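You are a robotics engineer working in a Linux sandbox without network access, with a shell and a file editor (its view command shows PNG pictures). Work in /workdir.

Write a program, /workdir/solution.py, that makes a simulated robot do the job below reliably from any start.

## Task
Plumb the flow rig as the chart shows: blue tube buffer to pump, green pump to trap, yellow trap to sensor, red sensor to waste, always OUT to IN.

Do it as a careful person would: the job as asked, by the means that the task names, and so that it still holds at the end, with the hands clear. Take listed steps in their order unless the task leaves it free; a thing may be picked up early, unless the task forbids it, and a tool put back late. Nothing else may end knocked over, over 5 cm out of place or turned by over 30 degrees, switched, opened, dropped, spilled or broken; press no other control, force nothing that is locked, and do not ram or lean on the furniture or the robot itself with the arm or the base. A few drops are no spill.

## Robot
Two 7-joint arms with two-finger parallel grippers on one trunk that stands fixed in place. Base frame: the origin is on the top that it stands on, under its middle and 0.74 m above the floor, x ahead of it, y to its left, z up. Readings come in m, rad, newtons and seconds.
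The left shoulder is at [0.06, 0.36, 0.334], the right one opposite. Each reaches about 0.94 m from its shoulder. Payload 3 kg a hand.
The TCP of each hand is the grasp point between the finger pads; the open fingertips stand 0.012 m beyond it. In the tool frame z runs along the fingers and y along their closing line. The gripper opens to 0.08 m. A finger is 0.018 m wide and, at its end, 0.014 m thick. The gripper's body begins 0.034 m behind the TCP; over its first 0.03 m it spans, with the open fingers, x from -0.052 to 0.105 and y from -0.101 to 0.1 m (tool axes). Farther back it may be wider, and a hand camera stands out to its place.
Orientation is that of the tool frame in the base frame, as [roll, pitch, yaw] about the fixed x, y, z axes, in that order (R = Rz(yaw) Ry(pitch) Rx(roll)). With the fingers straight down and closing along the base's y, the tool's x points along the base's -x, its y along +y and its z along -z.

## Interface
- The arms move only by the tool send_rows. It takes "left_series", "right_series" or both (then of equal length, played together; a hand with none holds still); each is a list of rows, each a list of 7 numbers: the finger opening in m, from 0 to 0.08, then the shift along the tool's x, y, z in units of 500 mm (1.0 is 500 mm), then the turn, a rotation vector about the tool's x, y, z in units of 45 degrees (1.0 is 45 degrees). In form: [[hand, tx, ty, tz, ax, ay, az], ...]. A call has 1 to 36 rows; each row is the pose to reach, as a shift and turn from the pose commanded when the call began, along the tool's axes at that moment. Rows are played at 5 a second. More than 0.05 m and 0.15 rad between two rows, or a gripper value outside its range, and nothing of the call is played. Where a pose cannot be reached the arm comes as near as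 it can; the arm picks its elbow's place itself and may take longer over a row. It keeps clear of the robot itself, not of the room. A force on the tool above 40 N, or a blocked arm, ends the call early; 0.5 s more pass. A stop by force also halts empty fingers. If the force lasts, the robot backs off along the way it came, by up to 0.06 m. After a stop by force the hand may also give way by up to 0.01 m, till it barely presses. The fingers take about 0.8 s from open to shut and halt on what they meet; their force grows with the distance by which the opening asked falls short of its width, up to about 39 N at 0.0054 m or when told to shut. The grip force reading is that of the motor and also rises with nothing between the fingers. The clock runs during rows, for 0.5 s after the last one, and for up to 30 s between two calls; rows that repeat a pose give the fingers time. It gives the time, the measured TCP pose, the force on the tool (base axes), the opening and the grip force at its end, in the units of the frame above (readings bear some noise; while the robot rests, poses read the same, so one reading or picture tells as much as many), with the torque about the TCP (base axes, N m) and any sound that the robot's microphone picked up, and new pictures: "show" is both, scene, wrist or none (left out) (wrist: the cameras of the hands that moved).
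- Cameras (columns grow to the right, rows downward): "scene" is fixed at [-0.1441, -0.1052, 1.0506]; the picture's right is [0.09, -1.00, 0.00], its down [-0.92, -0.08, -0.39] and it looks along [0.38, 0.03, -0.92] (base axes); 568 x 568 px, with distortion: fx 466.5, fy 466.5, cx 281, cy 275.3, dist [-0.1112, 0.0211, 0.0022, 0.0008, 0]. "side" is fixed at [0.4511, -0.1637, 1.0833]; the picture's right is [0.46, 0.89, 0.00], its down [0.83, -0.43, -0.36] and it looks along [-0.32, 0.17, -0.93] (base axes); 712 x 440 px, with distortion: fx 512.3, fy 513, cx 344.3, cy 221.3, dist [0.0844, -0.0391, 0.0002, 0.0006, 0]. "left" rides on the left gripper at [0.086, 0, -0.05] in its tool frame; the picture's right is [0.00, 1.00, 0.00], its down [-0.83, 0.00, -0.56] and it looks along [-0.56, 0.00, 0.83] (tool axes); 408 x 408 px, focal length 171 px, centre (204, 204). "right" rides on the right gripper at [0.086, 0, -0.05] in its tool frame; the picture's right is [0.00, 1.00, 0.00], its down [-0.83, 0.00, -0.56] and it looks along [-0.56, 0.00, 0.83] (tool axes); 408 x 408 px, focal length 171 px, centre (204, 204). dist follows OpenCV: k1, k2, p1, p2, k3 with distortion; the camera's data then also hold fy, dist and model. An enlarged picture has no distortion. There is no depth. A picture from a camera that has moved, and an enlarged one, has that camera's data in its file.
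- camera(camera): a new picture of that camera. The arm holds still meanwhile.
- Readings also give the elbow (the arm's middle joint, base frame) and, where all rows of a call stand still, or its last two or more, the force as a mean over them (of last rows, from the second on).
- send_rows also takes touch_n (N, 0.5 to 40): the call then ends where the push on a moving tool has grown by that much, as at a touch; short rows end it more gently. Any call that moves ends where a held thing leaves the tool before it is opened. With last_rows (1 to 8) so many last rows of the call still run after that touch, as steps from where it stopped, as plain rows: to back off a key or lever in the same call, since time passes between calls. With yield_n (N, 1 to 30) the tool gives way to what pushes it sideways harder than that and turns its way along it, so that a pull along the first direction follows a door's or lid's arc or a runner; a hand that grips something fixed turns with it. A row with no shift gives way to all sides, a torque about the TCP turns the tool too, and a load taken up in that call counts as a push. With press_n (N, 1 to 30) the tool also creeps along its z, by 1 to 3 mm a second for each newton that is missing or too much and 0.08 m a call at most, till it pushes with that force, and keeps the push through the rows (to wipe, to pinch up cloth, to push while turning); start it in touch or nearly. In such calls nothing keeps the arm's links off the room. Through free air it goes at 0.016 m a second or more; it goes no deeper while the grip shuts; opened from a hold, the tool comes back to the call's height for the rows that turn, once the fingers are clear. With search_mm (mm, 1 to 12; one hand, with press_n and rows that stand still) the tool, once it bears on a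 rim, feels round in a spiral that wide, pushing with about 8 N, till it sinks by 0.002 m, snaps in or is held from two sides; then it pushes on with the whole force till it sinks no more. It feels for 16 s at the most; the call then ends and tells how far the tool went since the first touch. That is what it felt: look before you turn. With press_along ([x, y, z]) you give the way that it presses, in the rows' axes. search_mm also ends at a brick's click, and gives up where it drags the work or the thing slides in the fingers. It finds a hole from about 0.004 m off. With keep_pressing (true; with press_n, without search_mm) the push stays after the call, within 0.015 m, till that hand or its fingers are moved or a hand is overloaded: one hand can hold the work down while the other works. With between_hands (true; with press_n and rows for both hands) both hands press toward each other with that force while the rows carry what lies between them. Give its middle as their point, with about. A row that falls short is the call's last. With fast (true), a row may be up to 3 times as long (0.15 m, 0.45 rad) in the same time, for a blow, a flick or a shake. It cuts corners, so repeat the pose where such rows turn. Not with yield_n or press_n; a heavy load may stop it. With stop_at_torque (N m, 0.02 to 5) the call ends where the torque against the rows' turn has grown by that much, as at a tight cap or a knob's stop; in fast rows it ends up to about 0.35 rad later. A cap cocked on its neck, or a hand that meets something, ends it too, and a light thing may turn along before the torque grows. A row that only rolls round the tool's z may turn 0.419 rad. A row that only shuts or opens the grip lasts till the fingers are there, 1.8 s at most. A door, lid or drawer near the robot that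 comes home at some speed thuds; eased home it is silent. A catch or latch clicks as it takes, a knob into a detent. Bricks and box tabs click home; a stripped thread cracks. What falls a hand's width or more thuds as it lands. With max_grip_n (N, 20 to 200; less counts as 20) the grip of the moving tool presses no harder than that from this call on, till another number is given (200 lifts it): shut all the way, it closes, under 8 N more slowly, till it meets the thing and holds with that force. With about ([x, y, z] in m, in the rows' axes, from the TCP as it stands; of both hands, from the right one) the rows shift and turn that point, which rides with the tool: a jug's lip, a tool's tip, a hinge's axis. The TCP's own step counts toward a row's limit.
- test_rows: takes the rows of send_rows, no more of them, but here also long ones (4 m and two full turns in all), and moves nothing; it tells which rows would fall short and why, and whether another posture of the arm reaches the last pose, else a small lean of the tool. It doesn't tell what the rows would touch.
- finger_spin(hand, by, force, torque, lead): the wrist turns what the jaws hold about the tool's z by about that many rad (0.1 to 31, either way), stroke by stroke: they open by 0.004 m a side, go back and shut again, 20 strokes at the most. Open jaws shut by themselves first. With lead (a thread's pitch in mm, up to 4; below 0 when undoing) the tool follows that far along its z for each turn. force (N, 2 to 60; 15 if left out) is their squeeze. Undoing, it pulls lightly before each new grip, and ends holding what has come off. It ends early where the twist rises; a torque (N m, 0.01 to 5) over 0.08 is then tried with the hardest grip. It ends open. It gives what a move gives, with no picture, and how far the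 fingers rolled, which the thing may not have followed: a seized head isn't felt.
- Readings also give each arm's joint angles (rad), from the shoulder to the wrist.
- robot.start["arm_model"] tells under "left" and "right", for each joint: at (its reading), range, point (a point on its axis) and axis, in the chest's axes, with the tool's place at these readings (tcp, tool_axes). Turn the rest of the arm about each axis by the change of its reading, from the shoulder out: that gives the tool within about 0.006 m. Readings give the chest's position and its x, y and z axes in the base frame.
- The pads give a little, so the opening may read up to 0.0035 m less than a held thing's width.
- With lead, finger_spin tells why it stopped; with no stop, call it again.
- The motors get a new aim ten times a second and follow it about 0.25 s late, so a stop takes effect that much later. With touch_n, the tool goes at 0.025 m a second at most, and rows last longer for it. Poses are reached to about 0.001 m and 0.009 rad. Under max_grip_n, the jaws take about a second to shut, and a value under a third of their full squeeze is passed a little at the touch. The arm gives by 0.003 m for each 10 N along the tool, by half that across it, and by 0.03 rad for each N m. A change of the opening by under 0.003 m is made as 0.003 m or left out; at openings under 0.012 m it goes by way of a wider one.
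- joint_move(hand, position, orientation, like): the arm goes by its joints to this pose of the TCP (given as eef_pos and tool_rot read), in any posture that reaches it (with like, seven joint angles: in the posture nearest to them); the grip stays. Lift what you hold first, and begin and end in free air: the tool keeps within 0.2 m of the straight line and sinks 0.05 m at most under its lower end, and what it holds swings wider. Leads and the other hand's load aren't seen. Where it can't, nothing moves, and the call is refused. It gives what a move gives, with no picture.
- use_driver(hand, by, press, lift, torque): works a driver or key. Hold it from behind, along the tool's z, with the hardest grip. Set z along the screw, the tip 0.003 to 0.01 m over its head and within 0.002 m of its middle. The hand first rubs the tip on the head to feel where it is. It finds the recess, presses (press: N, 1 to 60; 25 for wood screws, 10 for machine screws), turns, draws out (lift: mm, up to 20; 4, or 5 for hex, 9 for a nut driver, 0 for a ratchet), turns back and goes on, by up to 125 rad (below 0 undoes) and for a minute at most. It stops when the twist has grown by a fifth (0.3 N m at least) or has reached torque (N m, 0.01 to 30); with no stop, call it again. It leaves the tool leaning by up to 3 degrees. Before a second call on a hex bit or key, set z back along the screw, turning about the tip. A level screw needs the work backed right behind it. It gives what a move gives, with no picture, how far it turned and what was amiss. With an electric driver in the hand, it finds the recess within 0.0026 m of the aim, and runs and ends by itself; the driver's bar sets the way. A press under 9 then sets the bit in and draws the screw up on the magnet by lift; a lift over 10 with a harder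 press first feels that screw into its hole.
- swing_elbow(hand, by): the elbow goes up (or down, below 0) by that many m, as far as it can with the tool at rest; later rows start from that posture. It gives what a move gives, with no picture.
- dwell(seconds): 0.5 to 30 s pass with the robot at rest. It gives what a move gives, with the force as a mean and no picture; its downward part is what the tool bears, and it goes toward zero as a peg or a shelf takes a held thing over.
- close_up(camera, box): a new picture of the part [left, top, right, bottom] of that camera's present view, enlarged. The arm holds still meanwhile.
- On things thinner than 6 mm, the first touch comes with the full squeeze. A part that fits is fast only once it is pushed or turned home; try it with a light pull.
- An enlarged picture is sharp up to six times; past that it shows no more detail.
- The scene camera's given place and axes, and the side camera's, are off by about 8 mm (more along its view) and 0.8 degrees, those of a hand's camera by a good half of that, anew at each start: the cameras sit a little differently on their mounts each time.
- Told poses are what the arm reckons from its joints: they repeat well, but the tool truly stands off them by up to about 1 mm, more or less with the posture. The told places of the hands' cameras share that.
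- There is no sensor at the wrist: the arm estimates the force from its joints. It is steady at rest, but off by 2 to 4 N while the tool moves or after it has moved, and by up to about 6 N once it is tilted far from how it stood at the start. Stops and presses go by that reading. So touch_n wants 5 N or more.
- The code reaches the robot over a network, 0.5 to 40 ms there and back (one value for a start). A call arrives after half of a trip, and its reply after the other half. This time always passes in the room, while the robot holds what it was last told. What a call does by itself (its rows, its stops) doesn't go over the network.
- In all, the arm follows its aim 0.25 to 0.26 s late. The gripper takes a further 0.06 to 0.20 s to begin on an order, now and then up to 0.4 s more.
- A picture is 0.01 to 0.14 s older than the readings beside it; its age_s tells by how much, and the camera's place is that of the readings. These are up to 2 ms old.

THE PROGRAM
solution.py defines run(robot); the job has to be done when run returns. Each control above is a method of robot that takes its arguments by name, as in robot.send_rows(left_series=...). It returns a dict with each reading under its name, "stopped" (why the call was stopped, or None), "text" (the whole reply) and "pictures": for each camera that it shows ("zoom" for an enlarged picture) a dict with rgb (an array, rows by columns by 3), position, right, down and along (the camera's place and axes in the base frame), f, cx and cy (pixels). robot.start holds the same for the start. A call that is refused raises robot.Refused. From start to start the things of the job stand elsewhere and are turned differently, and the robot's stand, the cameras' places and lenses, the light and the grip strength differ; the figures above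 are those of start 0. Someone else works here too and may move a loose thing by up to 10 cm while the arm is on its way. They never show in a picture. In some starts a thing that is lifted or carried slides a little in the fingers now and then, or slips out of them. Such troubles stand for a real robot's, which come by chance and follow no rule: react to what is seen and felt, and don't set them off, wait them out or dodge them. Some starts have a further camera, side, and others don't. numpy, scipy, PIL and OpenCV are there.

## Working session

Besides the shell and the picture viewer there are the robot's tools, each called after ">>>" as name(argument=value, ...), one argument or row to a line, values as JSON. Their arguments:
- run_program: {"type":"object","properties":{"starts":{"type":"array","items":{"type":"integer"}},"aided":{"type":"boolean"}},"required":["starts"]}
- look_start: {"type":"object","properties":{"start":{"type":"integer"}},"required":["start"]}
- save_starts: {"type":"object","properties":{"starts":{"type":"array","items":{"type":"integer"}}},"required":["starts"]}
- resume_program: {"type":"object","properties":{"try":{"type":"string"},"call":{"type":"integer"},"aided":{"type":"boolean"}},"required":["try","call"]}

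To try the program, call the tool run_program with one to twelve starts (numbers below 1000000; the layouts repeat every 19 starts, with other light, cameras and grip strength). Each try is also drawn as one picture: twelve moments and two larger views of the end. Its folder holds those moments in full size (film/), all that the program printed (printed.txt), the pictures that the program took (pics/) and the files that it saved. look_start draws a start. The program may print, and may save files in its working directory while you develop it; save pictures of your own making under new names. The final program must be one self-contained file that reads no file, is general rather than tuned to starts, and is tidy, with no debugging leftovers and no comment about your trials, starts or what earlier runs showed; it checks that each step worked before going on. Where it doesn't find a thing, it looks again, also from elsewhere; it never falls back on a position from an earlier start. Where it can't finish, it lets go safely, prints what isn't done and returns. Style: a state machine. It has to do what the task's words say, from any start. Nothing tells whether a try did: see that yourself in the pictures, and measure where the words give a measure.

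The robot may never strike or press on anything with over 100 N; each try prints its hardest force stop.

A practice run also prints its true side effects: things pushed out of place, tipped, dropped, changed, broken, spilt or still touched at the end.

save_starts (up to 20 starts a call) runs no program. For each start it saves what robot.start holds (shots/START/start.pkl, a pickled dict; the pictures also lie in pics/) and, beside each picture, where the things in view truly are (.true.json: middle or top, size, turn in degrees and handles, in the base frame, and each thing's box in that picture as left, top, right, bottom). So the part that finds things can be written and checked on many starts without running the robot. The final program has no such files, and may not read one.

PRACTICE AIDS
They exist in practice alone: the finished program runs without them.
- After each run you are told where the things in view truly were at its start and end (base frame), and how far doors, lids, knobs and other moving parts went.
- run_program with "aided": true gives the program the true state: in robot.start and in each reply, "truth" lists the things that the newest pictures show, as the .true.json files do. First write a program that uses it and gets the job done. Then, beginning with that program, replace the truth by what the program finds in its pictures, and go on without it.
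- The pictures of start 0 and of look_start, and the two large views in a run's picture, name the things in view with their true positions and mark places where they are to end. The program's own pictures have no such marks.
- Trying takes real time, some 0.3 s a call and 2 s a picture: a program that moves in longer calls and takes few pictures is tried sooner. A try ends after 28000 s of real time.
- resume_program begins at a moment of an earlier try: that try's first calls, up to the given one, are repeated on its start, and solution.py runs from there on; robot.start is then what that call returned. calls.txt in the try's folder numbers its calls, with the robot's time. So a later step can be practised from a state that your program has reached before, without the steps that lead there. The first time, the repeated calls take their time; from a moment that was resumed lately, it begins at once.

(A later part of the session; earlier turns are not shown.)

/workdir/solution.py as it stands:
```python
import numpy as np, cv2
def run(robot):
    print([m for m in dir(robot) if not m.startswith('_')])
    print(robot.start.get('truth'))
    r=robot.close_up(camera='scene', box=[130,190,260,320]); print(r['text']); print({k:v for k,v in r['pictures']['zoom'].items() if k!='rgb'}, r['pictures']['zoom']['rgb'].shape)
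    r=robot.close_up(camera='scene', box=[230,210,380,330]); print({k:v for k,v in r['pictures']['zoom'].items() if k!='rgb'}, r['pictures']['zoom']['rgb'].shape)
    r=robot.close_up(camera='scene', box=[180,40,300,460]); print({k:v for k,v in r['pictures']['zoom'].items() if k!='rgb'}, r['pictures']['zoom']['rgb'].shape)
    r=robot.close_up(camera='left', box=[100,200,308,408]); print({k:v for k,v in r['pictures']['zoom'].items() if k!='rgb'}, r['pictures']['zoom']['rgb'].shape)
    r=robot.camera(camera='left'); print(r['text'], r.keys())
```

View /workdir/v/a.png

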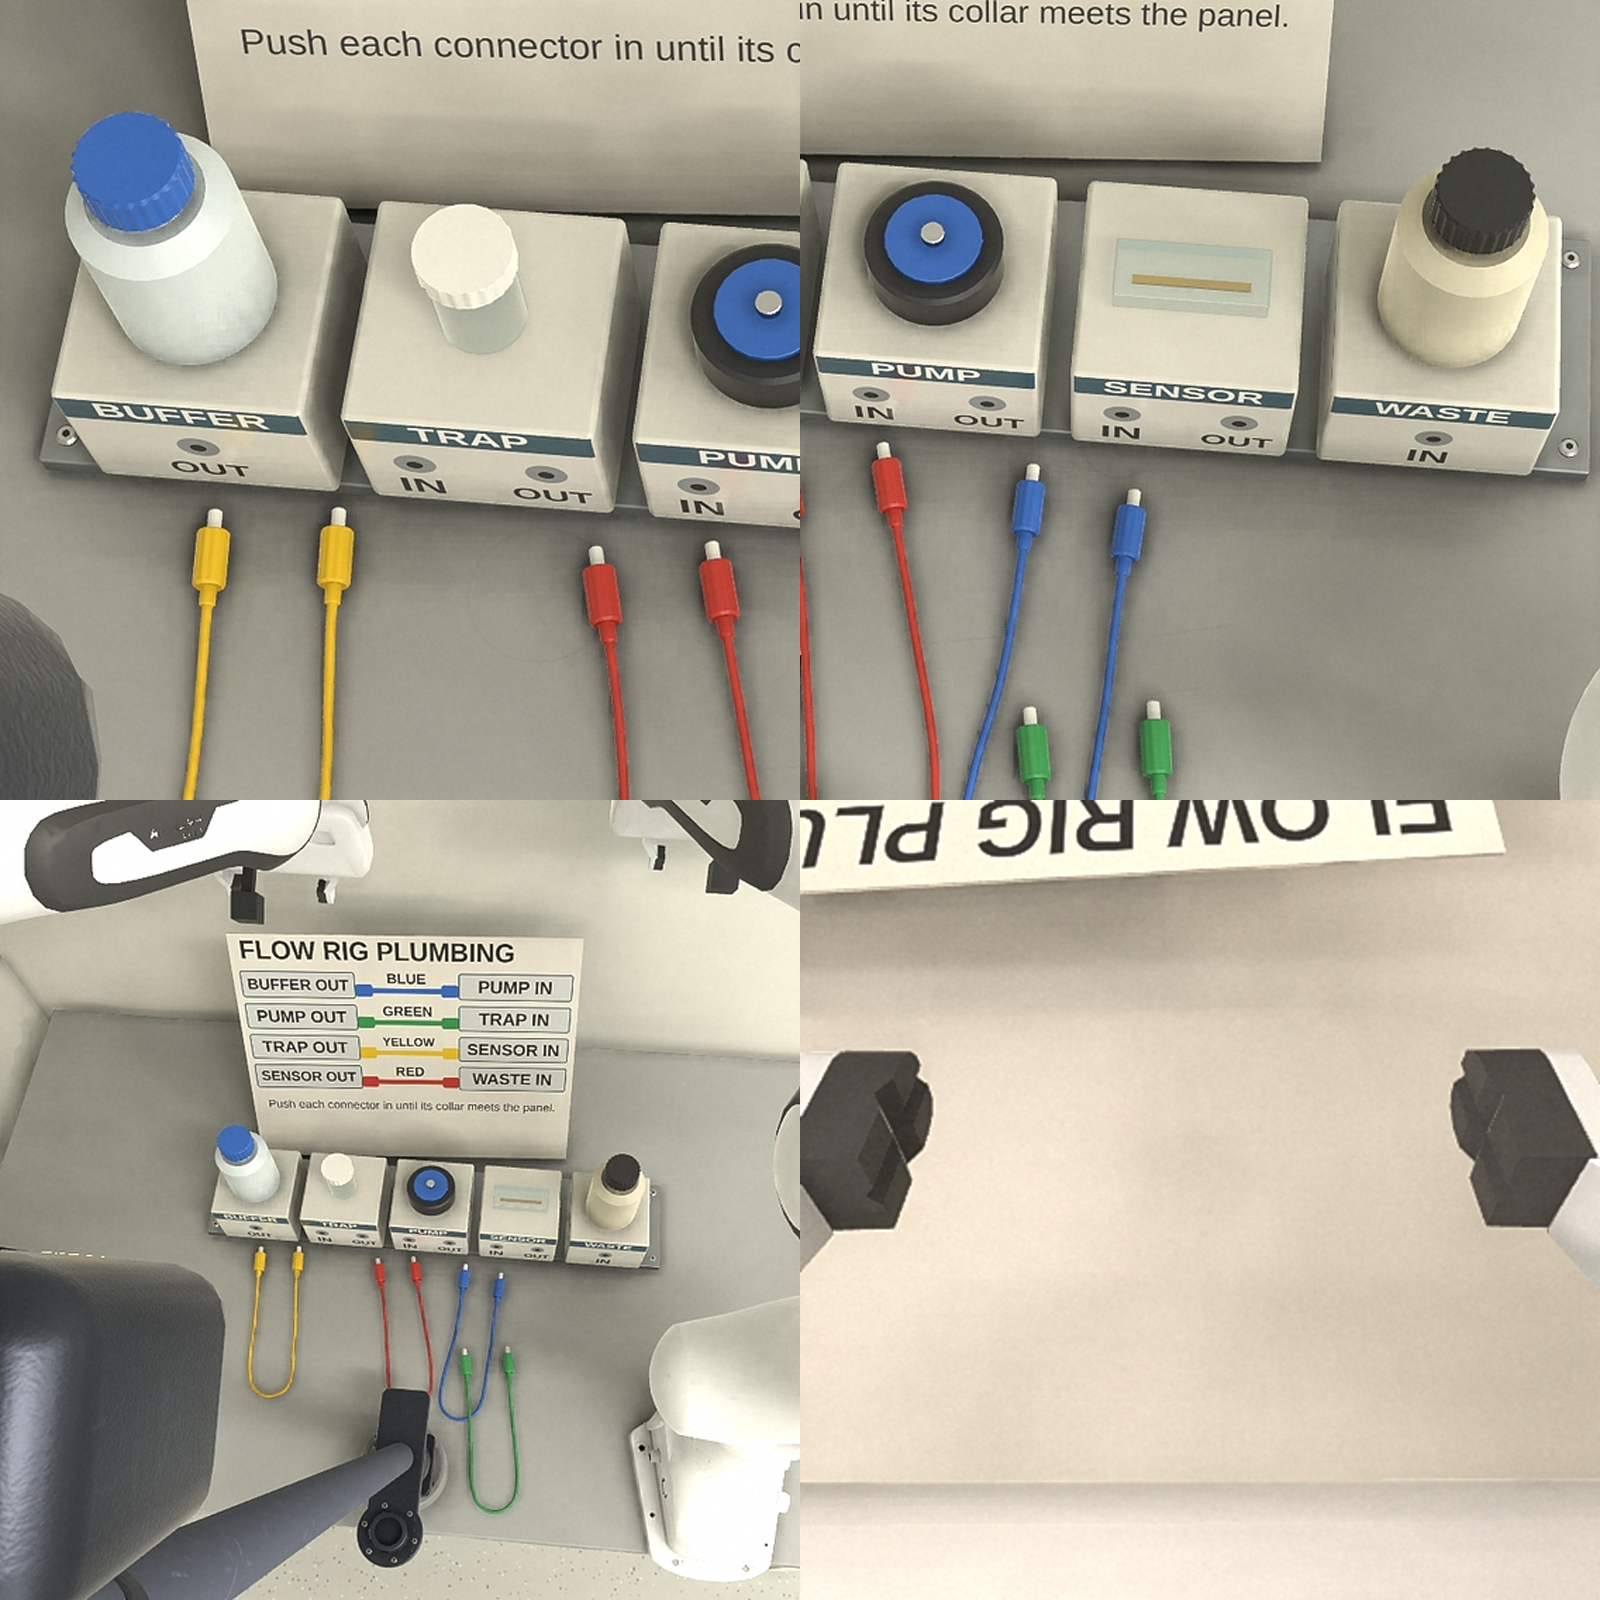

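View /workdir/runs/002_start0/film.png

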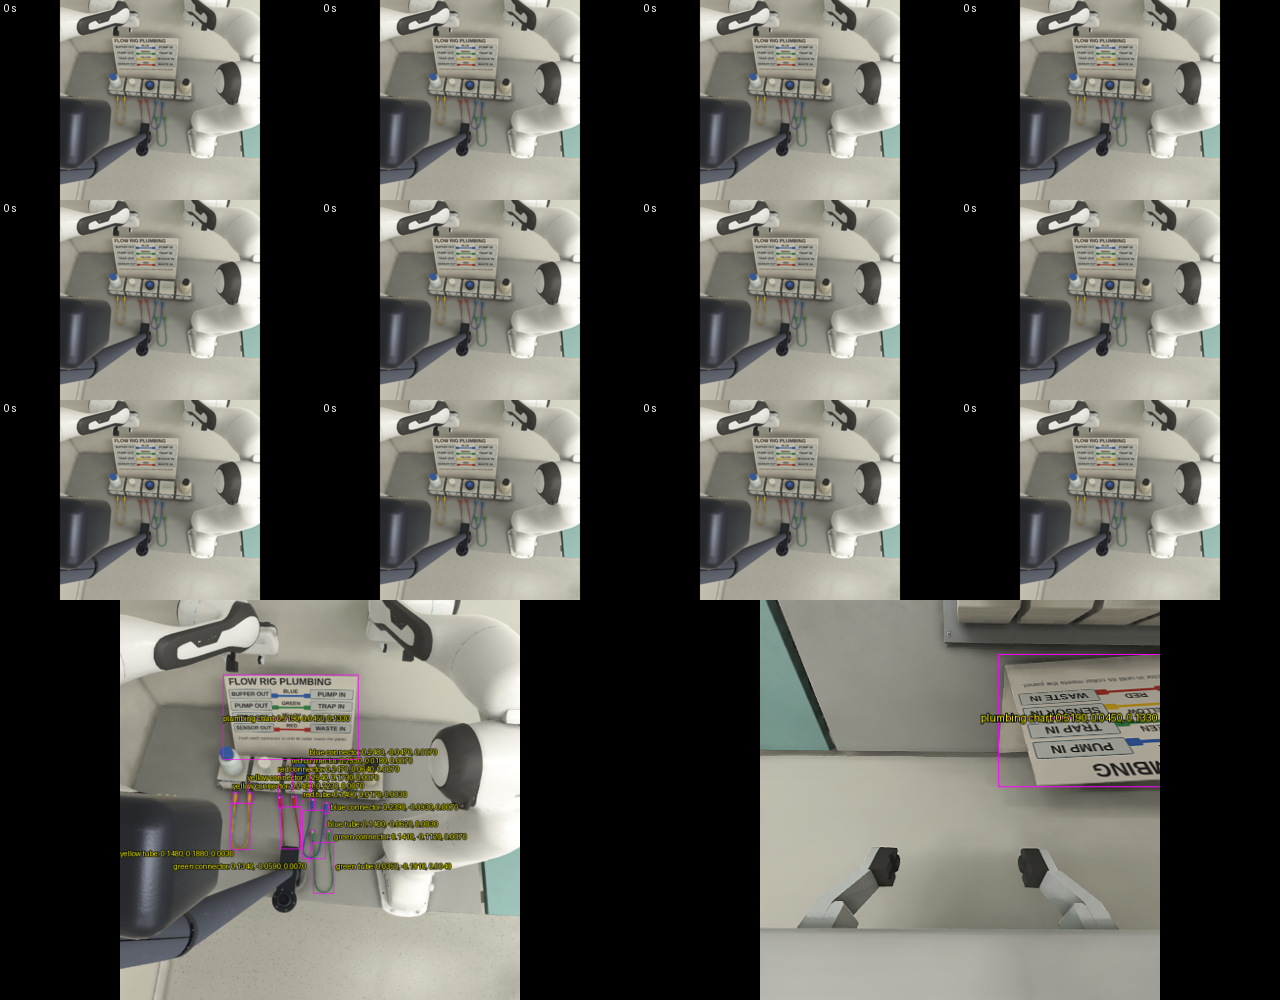

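```bash
mkdir -p /workdir/dev && cd /workdir && cat > dev/lib.py <<'EOF'
import numpy as np, cv2, pickle
from scipy.spatial.transform import Rotation as Rot
R0=np.diag([-1.,1.,-1.])
def ori(yaw=0.,tilt=0.,roll=0.):
    return Rot.from_euler('ZYX',[yaw,-tilt,roll],degrees=True).as_matrix()@R0
class Bot:
    def __init__(s,robot):
        s.r=robot; s.last=dict(robot.start); s.grip={h:s.last[h+'_width'] for h in('left','right')}; s.log=[]
    def pose(s,h):
        return np.array(s.last[h+'_eef_pos']),Rot.from_euler('xyz',s.last[h+'_tool_rot']).as_matrix()
    def upd(s,r):
        s.last.update({k:v for k,v in r.items() if k!='pictures'}); return r
    def rows(s,h,way,step=0.03,turn=0.12):
        p0,R0_=s.pose(h); rows=[]; p,R=p0,R0_
        for w in way:
            q,Q=np.array(w[0],float),w[1]
            if len(w)>2: s.grip[h]=w[2]
            rv=Rot.from_matrix(R.T@Q).as_rotvec()
            n=max(1,int(np.ceil(max(np.linalg.norm(q-p)/step,np.linalg.norm(rv)/turn))))
            for i in range(1,n+1):
                pi=p+(q-p)*i/n; Ri=R@Rot.from_rotvec(rv*i/n).as_matrix()
                rows.append((s.grip[h],pi,Ri))
            p,R=q,Q
        return rows
    def enc(s,h,rows):
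        p0,R=s.pose(h)
        return [[float(g)]+(R.T@(p-p0)/0.5).tolist()+(Rot.from_matrix(R.T@Q).as_rotvec()/(np.pi/4)).tolist() for g,p,Q in rows]
    def go(s,h,*way,step=0.03,turn=0.12,**kw):
        rows=s.rows(h,way,step,turn)
        for i in range(0,len(rows),36):
            r=s.upd(s.r.send_rows(**{h+'_series':s.enc(h,rows[i:i+36])},**kw))
            if r['stopped']: break
        p,R=s.pose(h)
        print('go',h,'t',r['time_s'],'p',p,'err',np.round((p-rows[-1][1])*1000,1),np.round(Rot.from_matrix(R@rows[-1][2].T).as_rotvec(degrees=True),2),'F',r[h+'_contact_force'],'w',r[h+'_width'],r[h+'_grasp_force'],'stop',r['stopped'])
        extra=[l for l in r['text'].split('\n') if not l.startswith(('left_','right_','chest','time_s'))]
        if extra: print('   ',extra)
        return r
    def shot(s,cam,box=None,tag=''):
        r=s.r.close_up(camera=cam,box=[int(b) for b in box]) if box is not None else s.r.camera(camera=cam)
        p=r['pictures']['zoom' if box is not None else cam]
        s.log.append(dict(p,cam=cam,tag=tag,poses={h:s.pose(h) for h in('left','right')},truth=r.get('truth'),last={k:v for k,v in s.last.items() if k not in('pictures','truth')}))
        return p
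    def save(s): pickle.dump(s.log,open('log.pkl','wb'))
EOF
cat > dev/e1.py <<'EOF'
def run(robot):
    b=Bot(robot)
    b.go('right',([0.35,-0.3,0.35],ori()))
    b.go('left',([0.30,0.12,0.35],ori()),([0.22,0.1,0.3],ori()))
    b.shot('left'); b.shot('scene'); b.shot('side')
    b.go('left',([0.22,0.1,0.12],ori()))
    b.shot('left'); b.shot('left',[104,104,304,304]); b.shot('side')
    b.go('left',([0.25,0.1,0.09],ori(0,15)))
    b.shot('left'); b.shot('left',[104,104,304,304]); 
    print(b.last['text'])
    b.go('right',([0.3,-0.3,0.2],ori(80)),([0.24,-0.17,0.15],ori(90,30)))
    b.shot('right'); b.shot('right',[104,154,304,354]); b.shot('scene'); b.shot('side')
    print(b.last['text'])
    print(robot.test_rows(left_series=b.enc('left',[(0.08,np.array([0.12,0.24,0.007]),ori(30))])))
    print(robot.test_rows(left_series=b.enc('left',[(0.08,np.array([0.12,0.0,0.007]),ori(0,15))])))
    b.save()
EOF
cat dev/lib.py dev/e1.py > solution.py
cat > dev/mont.py <<'EOF'
import sys,glob,cv2,numpy as np
def mont(files,out,size=530,cols=3):
    a=[]
    for x in files:
        im=cv2.imread(x) if isinstance(x,str) else x
        s=size/max(im.shape[:2]); im=cv2.resize(im,None,fx=s,fy=s,interpolation=cv2.INTER_CUBIC if s>1 else cv2.INTER_AREA)
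        c=np.zeros((size,size,3),np.uint8); c[:im.shape[0],:im.shape[1]]=im[:size,:size]
        if isinstance(x,str): cv2.putText(c,x.split('/')[-1][:-4],(4,16),0,0.55,(0,0,255),2)
        a.append(c)
    while len(a)%cols: a.append(a[0]*0)
    cv2.imwrite(out,np.vstack([np.hstack(a[i:i+cols]) for i in range(0,len(a),cols)]))
if __name__=='__main__':
    size,cols=int(sys.argv[1]),int(sys.argv[2])
    mont(sys.argv[3:],'v/a.png',size,cols)
EOF
```

```text
(no output)
```

>>> run_program(
  starts=[0],
  aided=true,
)

```text
start 0: the program ran to its end; ended at 12 s after 19 calls; force stops 0; side effects: none; picture: runs/003_start0/film.png
truly, at the start (base frame, m): yellow tube middle [0.148, 0.188, 0.003]; yellow connector middle [0.249, 0.223, 0.007], turned -84.0 degrees; yellow connector middle [0.254, 0.173, 0.007], turned -84.0 degrees; red tube middle [0.149, 0.017, 0.003]; red connector middle [0.247, 0.064, 0.007], turned -75.0 degrees; red connector middle [0.253, 0.018, 0.007], turned -75.0 degrees; blue tube middle [0.14, -0.062, 0.003]; blue connector middle [0.248, -0.047, 0.007], turned -92.0 degrees; blue connector middle [0.239, -0.093, 0.007], turned -94.0 degrees; green tube middle [0.035, -0.101, 0.004]; green connector middle [0.134, -0.059, 0.007], turned -80.0 degrees; green connector middle [0.141, -0.112, 0.007], turned -82.0 degrees; plumbing chart middle [0.519, 0.045, 0.133], turned -86.0 degrees
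truly, at the end (base frame, m): yellow tube middle [0.148, 0.188, 0.003]; yellow connector middle [0.249, 0.223, 0.007], turned -84.0 degrees; yellow connector middle [0.254, 0.173, 0.007], turned -84.0 degrees; red tube middle [0.149, 0.017, 0.003]; red connector middle [0.247, 0.064, 0.007], turned -75.0 degrees; red connector middle [0.253, 0.018, 0.007], turned -75.0 degrees; blue tube middle [0.14, -0.062, 0.003]; blue connector middle [0.248, -0.047, 0.007], turned -92.0 degrees; blue connector middle [0.239, -0.093, 0.007], turned -94.0 degrees; green tube middle [0.035, -0.101, 0.004]; green connector middle [0.134, -0.059, 0.007], turned -80.0 degrees; green connector middle [0.141, -0.112, 0.007], turned -82.0 degrees; plumbing chart middle [0.519, 0.045, 0.133], turned -86.0 degrees
arm would meet the robot's body; short by 0.049 m and 0.0 rad; no clear posture reaches the last pose from here; it does with the tool turned by [0.0, 0.524, 0.0] rad about the base axes)", 'left hand would fall short': "row 1 (row 1: the arm would meet the robot's body; short by 0.049 m and 0.0 rad; no clear posture reaches the last pose from here; it does with the tool turned by [0.0, 0.524, 0.0] rad about the base axes)", 'truth': [{'name': 'yellow tube', 'centre': [0.148, 0.188, 0.003], 'corners': [[0.235, 0.171, 0.007], [0.231, 0.221, 0.007], [0.079, 0.196, 0.002], [0.084, 0.162, 0.002]], 'top_z': 0.007}, {'name': 'yellow connector', 'centre': [0.249, 0.223, 0.007], 'size': [0.013, 0.013, 0.042], 'yaw': -84.0, 'tilt': 90, 'foot_top_z': [0.0, 0.013]}, {'name': 'yellow connector', 'centre': [0.254, 0.173, 0.007], 'size': [0.013, 0.013, 0.042], 'yaw': -84.0, 'tilt': 90, 'foot_top_z': [0.0, 0.013]}, {'name': 'red tube', 'centre': [0.149, 0.017, 0.003], 'corners': [[0.235, 0.013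, 0.007], [0.229, 0.059, 0.007], [0.079, 0.02, 0.002], [0.087, -0.014, 0.002]], 'top_z': 0.007}, {'name': 'red connector', 'centre': [0.247, 0.064, 0.007], 'size': [0.013, 0.013, 0.042], 'yaw': -75.0, 'tilt': 90, 'foot_top_z': [0.0, 0.013]}, {'name': 'red connector', 'centre': [0.253, 0.018, 0.007], 'size': [0.013, 0.013, 0.042], 'yaw': -75.0, 'tilt': 90, 'foot_top_z': [0.0, 0.013]}, {'name': 'blue tube', 'centre': [0.14, -0.062, 0.003], 'corners': [[0.229, -0.046, 0.007], [0.074, -0.038, 0.002], [0.071, -0.072, 0.002], [0.221, -0.092, 0.007]], 'top_z': 0.007}, {'name': 'blue connector', 'centre': [0.248, -0.047, 0.007], 'size': [0.013, 0.013, 0.042], 'yaw': -92.0, 'tilt': 90, 'foot_top_z': [0.0, 0.013]}, {'name': 'blue connector', 'centre': [0.239, -0.093, 0.007], 'size': [0.013, 0.013, 0.042], 'yaw': -94.0, 'tilt': 90, 'foot_top_z': [0.0, 0.013]}, {'name': 'green tube', 'centre': [0.035, -0.101, 0.004], 'corners': [[0.122, -0.115, 0.007], [0.115, -0.063, 0.008], [-0.034, -0.091, 0.002], [-0.028, -0.129, 0.002]], 'top_z': 0.008}, {'name': 'green connector', 'centre': [0.134, -0.059, 0.007], 'size': [0.013, 0.013, 0.042], 'yaw': -80.0, 'tilt': 87, 'foot_top_z': [-0.001, 0.015]}, {'name': 'green connector', 'centre': [0.141, -0.112, 0.007], 'size': [0.013, 0.013, 0.042], 'yaw': -82.0, 'tilt': 90, 'foot_top_z': [0.0, 0.013]}, {'name': 'plumbing chart', 'centre': [0.519, 0.045, 0.133], 'size': [0.42, 0.193, 0.265], 'yaw': -86.0, 'tilt': 0, 'foot_top_z': [0.0, 0.265]}], 'pictures': {}}
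```

```bash
cd /workdir && cut -c1-600 runs/003_start0/printed.txt; ls runs/003_start0 runs/003_start0/pics; python3 dev/mont.py 500 4 $(ls runs/003_start0/pics/*.png | grep -v /000)
```

```text
go right t 2.2 p [ 0.3493 -0.2993  0.3497] err [-0.7  0.7 -0.3] [0.03 0.   0.02] F [1.8, 1.5, 0.7] w 0.08 0.0 stop None
    ["right joints allow a turn about the tool's z of: [2.443, -4.887]"]
go left t 5.1 p [0.2197 0.1006 0.2998] err [-0.3  0.6 -0.2] [ 0.02 -0.11  0.09] F [-0.6, 2.0, 0.4] w 0.08 0.0 stop None
    ["left joints allow a turn about the tool's z of: [5.585, -1.92]"]
go left t 7.0 p [0.2198 0.0988 0.1201] err [-0.2 -1.2  0.1] [0.09 0.11 0.09] F [-0.2, 2.4, 0.9] w 0.08 0.0 stop None
    ["left joints allow a turn about the tool's z of: [5.236, -1.745]"]
go left t 8.6 p [0.2502 0.0995 0.0901] err [ 0.2 -0.5  0.1] [-0.25  0.27  0.02] F [-0.5, 0.4, 1.0] w 0.08 0.1 stop None
    ["left joints allow a turn about the tool's z of: [5.061, -1.92]"]
time_s: 8.6
left_eef_pos: [0.2502, 0.0995, 0.0901]
left_tool_rot: [-3.137, 0.257, -3.14]
left_contact_force: [-0.5, 0.4, 1.0]
left_ft_torque: [0.12, -0.07, -0.02]
left_width: 0.08
left_grasp_force: 0.1
left_joint angles: [-0.417, -0.241, 1.613, 3.028, 0.248, 0.005, 0.962]
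left_elbow: [0.022, 0.2528, 0.6399]
right_eef_pos: [0.3501, -0.2992, 0.35]
right_tool_rot: [-3.14, -0.002, 3.142]
right_contact_force: [0.3, 2.6, 0.2]
right_ft_torque: [-0.34, -0.05, 0.02]
right_width: 0.08
right_grasp_force: 0.1
right_joint angles: [0.124, -0.845, 0.072, 2.749, 0.056, 1.239, 0.155]
right_elbow: [-0.121, -0.377, 0.6051]
left joints allow a turn about the tool's z of: [5.061, -1.92]
chest position: [-0.0001, 0.0001, 0.3339]
chest axes: [[1.0, 0.0, 0.0], [0.0, 1.0, 0.0], [0.0, 0.0, 1.0]]
go right t 11.8 p [ 0.3039 -0.3     0.2102] err [  63.9 -130.    60.2] [-29.71   3.98 -15.26] F [0.7, 1.0, -2.0] w 0.08 0.1 stop None
    ["right hand out of reach, approached as far as the arm can: row 12 (row 12: the arm would meet the robot's body; short by 0.011 m and 0.087 rad)", "right joints allow a turn about the tool's z of: [2.269, 0.0]"]
time_s: 11.8
left_eef_pos: [0.2501, 0.0997, 0.0901]
left_tool_rot: [-3.137, 0.257, -3.14]
left_contact_force: [-0.5, 0.4, 1.5]
left_ft_torque: [0.08, -0.1, 0.03]
left_width: 0.08
left_grasp_force: 0.1
left_joint angles: [-0.415, -0.239, 1.611, 3.03, 0.248, 0.005, 0.96]
left_elbow: [0.022, 0.2528, 0.6399]
right_eef_pos: [0.3039, -0.3, 0.2102]
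right_tool_rot: [-3.14, 0.002, -1.843]
right_contact_force: [0.7, 1.0, -2.0]
right_ft_torque: [-0.16, -0.05, -0.1]
right_width: 0.08
right_grasp_force: 0.1
right_joint angles: [1.11, -1.377, -1.089, 3.032, -1.073, 1.428, -0.284]
right_elbow: [-0.009, -0.6641, 0.432]
right hand out of reach, approached as far as the arm can: row 12 (row 12: the arm would meet the robot's body; short by 0.011 m and 0.087 rad)
right joints allow a turn about the tool's z of: [2.269, 0.0]
chest position: [-0.0, 0.0001, 0.3339]
chest axes: [[1.0, 0.0002, 0.0], [-0.0002, 1.0, 0.0], [0.0, 0.0, 1.0]]
{'stopped': None, 'text': "left hand would fall short: row 1 (row 1: the arm would meet the robot's body; short by 0.084 m and 0.244 rad; no clear posture reaches the last pose from here)", 'left hand would fall short': "row 1 (row 1: the arm would meet the robot's body; short by 0.084 m and 0.244 rad; no clear posture reaches the last pose from here)", 'truth': [{'name': 'yellow tube', 'centre': [0.148, 0.188, 0.003], 'corners': [[0.235, 0.171, 0.007], [0.231, 0.221, 0.007], [0.079, 0.196, 0.002], [0.084, 0.162, 0.002]], 'top_z': 0.007}, {'name': 'yellow connector', 'centre': [0.249, 0.223, 0
{'stopped': None, 'text': "left hand would fall short: row 1 (row 1: the arm would meet the robot's body; short by 0.049 m and 0.0 rad; no clear posture reaches the last pose from here; it does with the tool turned by [0.0, 0.524, 0.0] rad about the base axes)", 'left hand would fall short': "row 1 (row 1: the arm would meet the robot's body; short by 0.049 m and 0.0 rad; no clear posture reaches the last pose from here; it does with the tool turned by [0.0, 0.524, 0.0] rad about the base axes)", 'truth': [{'name': 'yellow tube', 'centre': [0.148, 0.188, 0.003], 'corners': [[0.235, 0.171, 0.00
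runs/003_start0:
calls.txt
film
film.png
log.pkl
pics
printed.txt
solution.py

runs/003_start0/pics:
000_left.json
000_left.png
000_right.json
000_right.png
000_scene.json
000_scene.png
000_side.json
000_side.png
004_left.json
004_left.png
005_scene.json
005_scene.png
006_side.json
006_side.png
008_left.json
008_left.png
009_zoom.json
009_zoom.png
010_side.json
010_side.png
012_left.json
012_left.png
013_zoom.json
013_zoom.png
016_right.json
016_right.png
017_zoom.json
017_zoom.png
018_scene.json
018_scene.png
019_side.json
019_side.png
```

View /workdir/v/a.png

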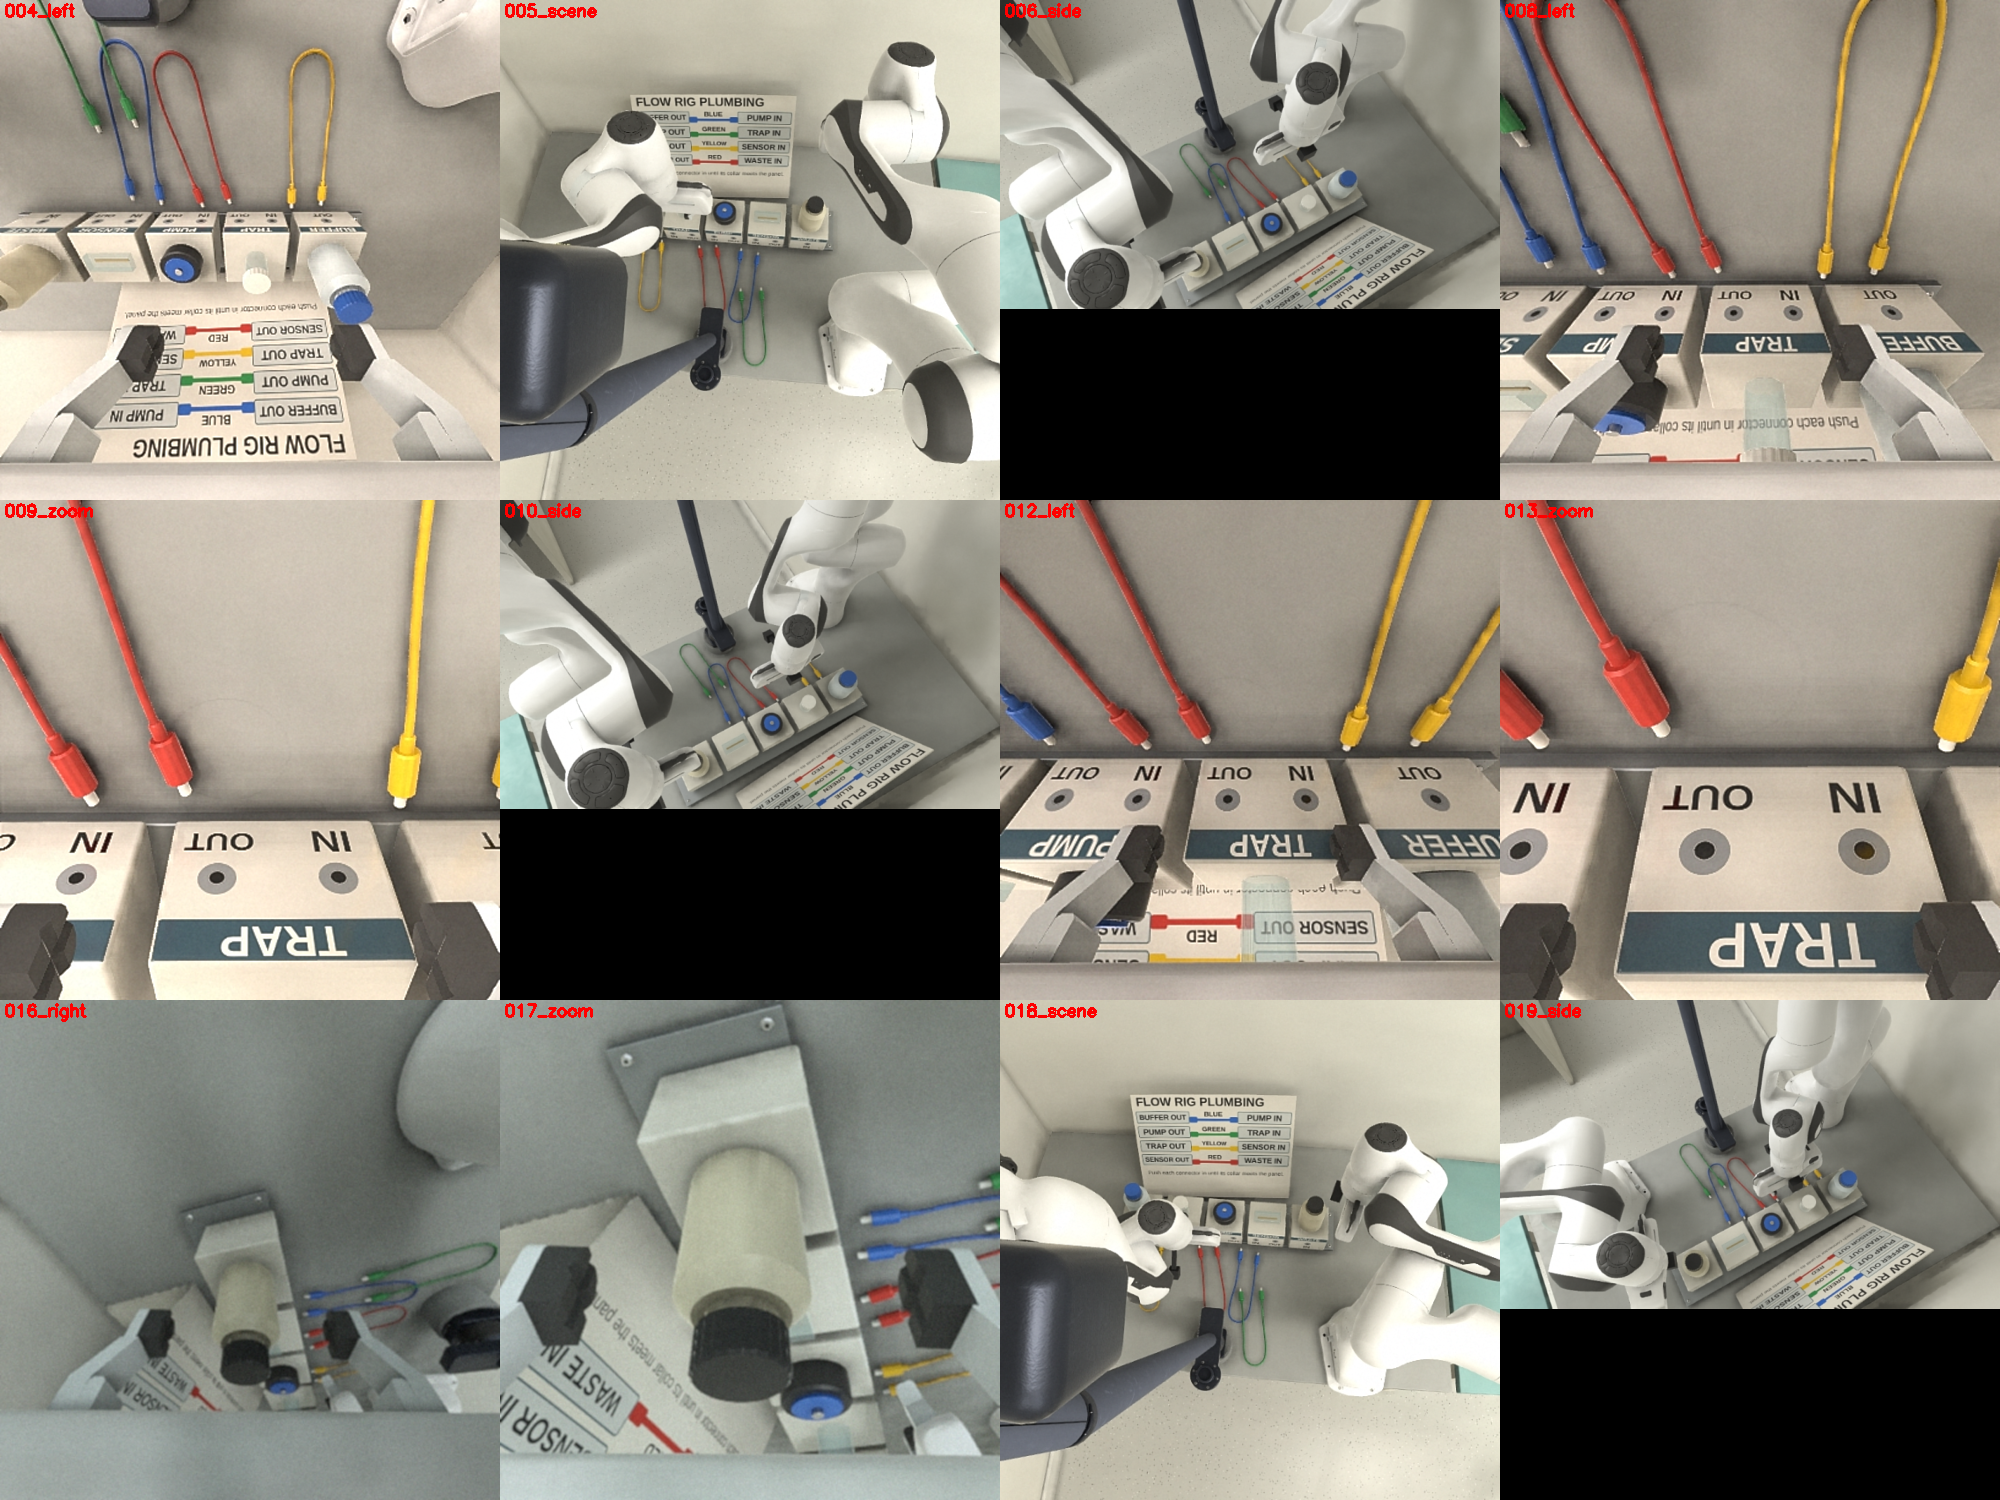

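```bash
cd /workdir && cat > dev/geo.py <<'EOF'
import numpy as np, pickle, cv2
np.set_printoptions(precision=4,suppress=True,linewidth=160)
def ray(p,u,v):
    if 'dist' in p:
        K=np.array([[p['f'],0,p['cx']],[0,p['fy'],p['cy']],[0,0,1]])
        x,y=cv2.undistortPoints(np.array([[[u,v]]],float),K,np.array(p['dist']))[0,0]
    else: x,y=(u-p['cx'])/p['f'],(v-p['cy'])/p['f']
    d=p['along']+x*p['right']+y*p['down']; return np.array(p['position']),d/np.linalg.norm(d)
def tri(*rs):
    A=np.zeros((3,3));b=np.zeros(3)
    for o,d in rs:
        M=np.eye(3)-np.outer(d,d);A+=M;b+=M@o
    X=np.linalg.solve(A,b); return X,np.array([np.linalg.norm(np.cross(X-o,d)) for o,d in rs])
def proj(p,X):
    d=np.array(X)-p['position']; return np.array([p['cx']+p['f']*(d@p['right'])/(d@p['along']),p['cy']+p['f']*(d@p['down'])/(d@p['along'])])
def plane(p,u,v,n,c):
    o,d=ray(p,u,v); n=np.array(n,float); return o+d*(c-o@n)/(d@n)
EOF
python3 -c "
import sys; sys.path.insert(0,'dev')
from geo import *
L=pickle.load(open('runs/003_start0/log.pkl','rb'))
k=408/500
a,b,c,d,e=L[0],L[3],L[4],L[6],L[7]
# trap OUT, trap IN
for n,pa,pc,pe in [('trapOUT',(238,220),(217,378),(204,350)),('trapIN',(271,220),(339,377),(364,350))]:
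    print(n,tri(ray(a,pa[0]*k,pa[1]*k),ray(c,pc[0]*k,pc[1]*k),ray(e,pe[0]*k,pe[1]*k)))
X=0.3
print('top of band',plane(e,270*k,473*k,[1,0,0],X),'bottom band',plane(e,270*k,412*k,[1,0,0],X),'bottom',plane(e,270*k,268*k,[1,0,0],X))
for t in a['truth']:
    if 'conn' in t['name']: print(t['name'],t['centre'],proj(c,t['centre'])/k)
"

```

```text
trapOUT (array([0.2814, 0.084 , 0.0495]), array([0.0019, 0.0012, 0.0007]))
trapIN (array([0.2803, 0.1361, 0.05  ]), array([0.0019, 0.0011, 0.0009]))
top of band [0.3    0.1063 0.0816] bottom band [0.3    0.1067 0.0626] bottom [ 0.3     0.1083 -0.0001]
yellow connector [0.249, 0.223, 0.007] [514.619  258.6187]
yellow connector [0.254, 0.173, 0.007] [405.5286 267.0519]
red connector [0.247, 0.064, 0.007] [174.169  254.5666]
red connector [0.253, 0.018, 0.007] [ 78.0627 264.8339]
blue connector [0.248, -0.047, 0.007] [-63.8954 255.9492]
blue connector [0.239, -0.093, 0.007] [-173.409   239.5509]
green connector [0.134, -0.059, 0.007] [-249.9891  -39.4995]
green connector [0.141, -0.112, 0.007] [-398.9859  -13.8527]
```

```bash
cd /workdir && cat > dev/e2.py <<'EOF'
import time
def run(robot):
    b=Bot(robot)
    b.go('right',([0.45,-0.45,0.4],ori()))
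    b.go('left',([0.30,0.12,0.35],ori()),([0.25,0.1,0.25],ori()))
    def t(h,*way):
        r=robot.test_rows(**{h+'_series':b.enc(h,[(0.03,np.array(p),R) for p,R in way])})
        return r['text']
    t0=time.time()
    for tilt in (15,0,-20):
      for yaw in (-35,0,35):
        print('tilt',tilt,'yaw',yaw)
        for x in (0.28,0.24,0.2,0.16,0.12):
            s=''
            for y in (0.25,0.2,0.15,0.1,0.05,0,-0.05,-0.1,-0.15,-0.2,-0.25):
                tx=t('left',([x,y,0.1],ori(yaw,tilt)),([x,y,0.007],ori(yaw,tilt)))
                s+= ' .' if 'short' not in tx else (' #' if 'no clear posture' in tx else ' o')
                b.log.append((tilt,yaw,x,y,tx))
            print(x,s)
    b.save()
EOF
cat dev/lib.py dev/e2.py > solution.py
```

```text
(no output)
```

>>> run_program(
  starts=[0],
)

```text
start 0: the program ran to its end; ended at 25 s after 497 calls; force stops 0; side effects: none; picture: runs/004_start0/film.png
truly, at the start (base frame, m): yellow tube middle [0.148, 0.188, 0.003]; yellow connector middle [0.249, 0.223, 0.007], turned -84.0 degrees; yellow connector middle [0.254, 0.173, 0.007], turned -84.0 degrees; red tube middle [0.149, 0.017, 0.003]; red connector middle [0.247, 0.064, 0.007], turned -75.0 degrees; red connector middle [0.253, 0.018, 0.007], turned -75.0 degrees; blue tube middle [0.14, -0.062, 0.003]; blue connector middle [0.248, -0.047, 0.007], turned -92.0 degrees; blue connector middle [0.239, -0.093, 0.007], turned -94.0 degrees; green tube middle [0.035, -0.101, 0.004]; green connector middle [0.134, -0.059, 0.007], turned -80.0 degrees; green connector middle [0.141, -0.112, 0.007], turned -82.0 degrees; plumbing chart middle [0.519, 0.045, 0.133], turned -86.0 degrees
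truly, at the end (base frame, m): yellow tube middle [0.148, 0.188, 0.003]; yellow connector middle [0.249, 0.223, 0.007], turned -84.0 degrees; yellow connector middle [0.254, 0.173, 0.007], turned -84.0 degrees; red tube middle [0.149, 0.017, 0.003]; red connector middle [0.247, 0.064, 0.007], turned -75.0 degrees; red connector middle [0.253, 0.018, 0.007], turned -75.0 degrees; blue tube middle [0.14, -0.062, 0.003]; blue connector middle [0.248, -0.047, 0.007], turned -92.0 degrees; blue connector middle [0.239, -0.093, 0.007], turned -94.0 degrees; green tube middle [0.035, -0.101, 0.004]; green connector middle [0.134, -0.059, 0.007], turned -80.0 degrees; green connector middle [0.141, -0.112, 0.007], turned -82.0 degrees; plumbing chart middle [0.519, 0.045, 0.133], turned -86.0 degrees
go right t 2.2 p [ 0.4498 -0.4497  0.4005] err [-0.2  0.3  0.5] [0.09 0.   0.02] F [1.3, 2.0, -0.3] w 0.08 0.0 stop None
    ["right joints allow a turn about the tool's z of: [3.316, -4.363]"]
go left t 5.1 p [0.2502 0.0997 0.25  ] err [ 0.2 -0.3  0. ] [0.02 0.   0.09] F [-1.0, 2.2, 0.5] w 0.08 0.0 stop None
    ["left joints allow a turn about the tool's z of: [5.411, -1.92]"]
tilt 15 yaw -35
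0.28  o o . . . . . . . . .
0.24  # o o . . . . . . . .
0.2  # # o . . . . . . . #
0.16  # # o o . . . . . # #
0.12  # # o # # . # # . # #
tilt 15 yaw 0
0.28  o o . . . . . . . . .
0.24  o o . . . . . . . . .
0.2  # o o . . . . . . . #
0.16  # # o . # # # . . # #
0.12  # # o . # # # o . # #
tilt 15 yaw 35
0.28  o . . . . . . . . . .
0.24  o o . . . . . . . . #
0.2  # o . . . . . . . # #
0.16  # # o . # o o o o # #
0.12  # # o # # o # # o # #
tilt 0 yaw -35
0.28  o . . . . . . . . . .
0.24  # o . . . . . . . . .
0.2  # o o . . . . . . . #
0.16  # # o . . . . . . # #
0.12  # # o . . . # . . # #
tilt 0 yaw 0
0.28  o . . . . . . . . . .
0.24  o o . . . . . . . . .
0.2  # o o . . . . . . . #
0.16  # # o . . . . . . # #
0.12  # # o . . # . . . # #
tilt 0 yaw 35
0.28  o . . . . . . . . . .
0.24  o o . . . . . . . . #
0.2  # o o . . . . . . # #
0.16  # # o . . . . . . # #
0.12  # # o . # . o . . # #
tilt -20 yaw -35
0.28  . . . . . . . . . . .
0.24  . . . . . . . . . . .
0.2  # . . . . . . . . . #
0.16  # . . . . . . . . # #
0.12  # o . . . . . . . # #
tilt -20 yaw 0
0.28  . . . . . . . . . . .
0.24  . . . . . . . . . . .
0.2  o . . . . . . . . . .
0.16  # o . . . . . . . . #
0.12  # # o . . . . . . # #
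tilt -20 yaw 35
0.28  . . . . . . . . . . .
0.24  o . . . . . . . . . .
0.2  # o . . . . . . . . #
0.16  # # o . . . . . . . #
0.12  # # o o . . . . . . #
```

```bash
cd /workdir && python3 -c "
import pickle,collections,re
L=pickle.load(open('runs/004_start0/log.pkl','rb'))
c=collections.Counter(re.sub(r'[-\d.]+','N',l[4]) for l in L)
for k,v in c.most_common(): print(v,k)
for l in L:
    if l[0]==15 and l[1]==0 and 'short' in l[4] and l[3]>0.1: print(l)
"
cat > dev/e3.py <<'EOF'
def look(pos,target,up=(0,0,1)):
    a=np.array(target,float)-pos; a/=np.linalg.norm(a)
    d=np.array(up,float); d-=a*(d@a); d/=np.linalg.norm(d)
    r=np.cross(d,a)
    C=np.array([[0,1,0],[-0.8267,0,-0.5627],[-0.5627,0,0.8267]]).T
    R=np.c_[r,d,a]@C.T
    return pos-R@np.array([0.086,0,-0.05]),R
def run(robot):
    b=Bot(robot)
    b.go('left',([0.40,0.2,0.36],ori()),([0.38,0.15,0.30],ori(),0.013))
    P=look(np.array([0.38,-0.22,0.40]),[0.38,0.15,0.40]); print(P)
    b.go('right',([0.45,-0.25,0.42],ori(30,20)),P)
    b.shot('right'); b.shot('right',[134,134,274,274]); b.shot('right',[160,120,248,208])
    b.go('left',([0.38,0.15,0.30],ori(-90)))
    b.shot('right'); b.shot('right',[134,134,274,274]); b.shot('right',[160,120,248,208])
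    b.shot('left'); b.shot('left',[164,230,244,310])
    b.save()
EOF
cat dev/lib.py dev/e3.py > solution.py
```

```text
329 every row is in reach
26 left hand would fall short: row N, N (row N: joint N, N at its end (N is at the shoulder); short by N m and N rad; another posture of the arm reaches the last pose)
25 left hand would fall short: row N, N (row N: joint N, N at its end (N is at the shoulder); short by N m and N rad; no clear posture reaches the last pose from here; it does with the tool turned by [N, N, N] rad about the base axes)
19 left hand would fall short: row N, N (row N: the arm would meet the robot's body; short by N m and N rad; no clear posture reaches the last pose from here; it does with the tool turned by [N, N, N] rad about the base axes)
18 left hand would fall short: row N (row N: the arm would meet the robot's body; short by N m and N rad; no clear posture reaches the last pose from here; it does with the tool turned by [N, N, N] rad about the base axes)
16 left hand would fall short: row N, N (row N: joint N at its end (N is at the shoulder); short by N m and N rad; another posture of the arm reaches the last pose)
16 left hand would fall short: row N, N (row N: joint N, N at its end (N is at the shoulder); short by N m and N rad; no clear posture reaches the last pose from here)
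12 left hand would fall short: row N, N (row N: the arm would meet the other arm; short by N m and N rad; no clear posture reaches the last pose from here)
9 left hand would fall short: row N (row N: joint N at its end (N is at the shoulder); short by N m and N rad; another posture of the arm reaches the last pose)
6 left hand would fall short: row N, N (row N: the arm would meet the robot's body; short by N m and N rad; no clear posture reaches the last pose from here)
6 left hand would fall short: row N, N (row N: the arm would meet the other arm; short by N m and N rad; no clear posture reaches the last pose from here; it does with the tool turned by [N, N, N] rad about the base axes)
4 left hand would fall short: row N (row N: the arm would meet the robot's body; short by N m and N rad; another posture of the arm reaches the last pose)
3 left hand would fall short: row N, N (row N: the arm would meet the robot's body; short by N m and N rad; another posture of the arm reaches the last pose)
2 left hand would fall short: row N, N (row N: joint N at its end (N is at the shoulder); short by N m and N rad; no clear posture reaches the last pose from here; it does with the tool turned by [N, N, N] rad about the base axes)
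2 left hand would fall short: row N, N (row N: joint N at its end (N is at the shoulder); short by N m and N rad; no clear posture reaches the last pose from here)
1 left hand would fall short: row N, N (row N: the arm would meet the other arm; short by N m and N rad; another posture of the arm reaches the last pose)
1 left hand would fall short: row N (row N: the arm would meet the other arm; short by N m and N rad; no clear posture reaches the last pose from here; it does with the tool turned by [N, N, N] rad about the base axes)
(15, 0, 0.28, 0.25, 'left hand would fall short: row 1, 2 (row 1: joint 2, 4 at its end (1 is at the shoulder); short by 0.104 m and 0.122 rad; another posture of the arm reaches the last pose)')
(15, 0, 0.28, 0.2, 'left hand would fall short: row 1, 2 (row 1: joint 4 at its end (1 is at the shoulder); short by 0.055 m and 0.087 rad; another posture of the arm reaches the last pose)')
(15, 0, 0.24, 0.25, 'left hand would fall short: row 1, 2 (row 1: joint 4 at its end (1 is at the shoulder); short by 0.121 m and 0.157 rad; another posture of the arm reaches the last pose)')
(15, 0, 0.24, 0.2, 'left hand would fall short: row 1, 2 (row 1: joint 2, 4 at its end (1 is at the shoulder); short by 0.08 m and 0.122 rad; another posture of the arm reaches the last pose)')
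(15, 0, 0.2, 0.25, 'left hand would fall short: row 1, 2 (row 1: joint 2, 4 at its end (1 is at the shoulder); short by 0.132 m and 0.157 rad; no clear posture reaches the last pose from here; it does with the tool turned by [0.175, 0.192, 0.052] rad about the base axes)')
(15, 0, 0.2, 0.2, 'left hand would fall short: row 1, 2 (row 1: joint 4 at its end (1 is at the shoulder); short by 0.099 m and 0.14 rad; another posture of the arm reaches the last pose)')
(15, 0, 0.2, 0.15, 'left hand would fall short: row 1, 2 (row 1: joint 4 at its end (1 is at the shoulder); short by 0.06 m and 0.105 rad; another posture of the arm reaches the last pose)')
(15, 0, 0.16, 0.25, 'left hand would fall short: row 1, 2 (row 1: joint 2, 4 at its end (1 is at the shoulder); short by 0.148 m and 0.175 rad; no clear posture reaches the last pose from here)')
(15, 0, 0.16, 0.2, 'left hand would fall short: row 1, 2 (row 1: joint 2, 4 at its end (1 is at the shoulder); short by 0.115 m and 0.157 rad; no clear posture reaches the last pose from here; it does with the tool turned by [0.175, 0.192, 0.052] rad about the base axes)')
(15, 0, 0.16, 0.15, 'left hand would fall short: row 1, 2 (row 1: joint 2, 4 at its end (1 is at the shoulder); short by 0.079 m and 0.122 rad; another posture of the arm reaches the last pose)')
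(15, 0, 0.12, 0.25, 'left hand would fall short: row 1, 2 (row 1: joint 4 at its end (1 is at the shoulder); short by 0.168 m and 0.175 rad; no clear posture reaches the last pose from here)')
(15, 0, 0.12, 0.2, 'left hand would fall short: row 1, 2 (row 1: joint 2, 4 at its end (1 is at the shoulder); short by 0.135 m and 0.157 rad; no clear posture reaches the last pose from here)')
(15, 0, 0.12, 0.15, 'left hand would fall short: row 1, 2 (row 1: joint 2, 4 at its end (1 is at the shoulder); short by 0.102 m and 0.122 rad; another posture of the arm reaches the last pose)')
```

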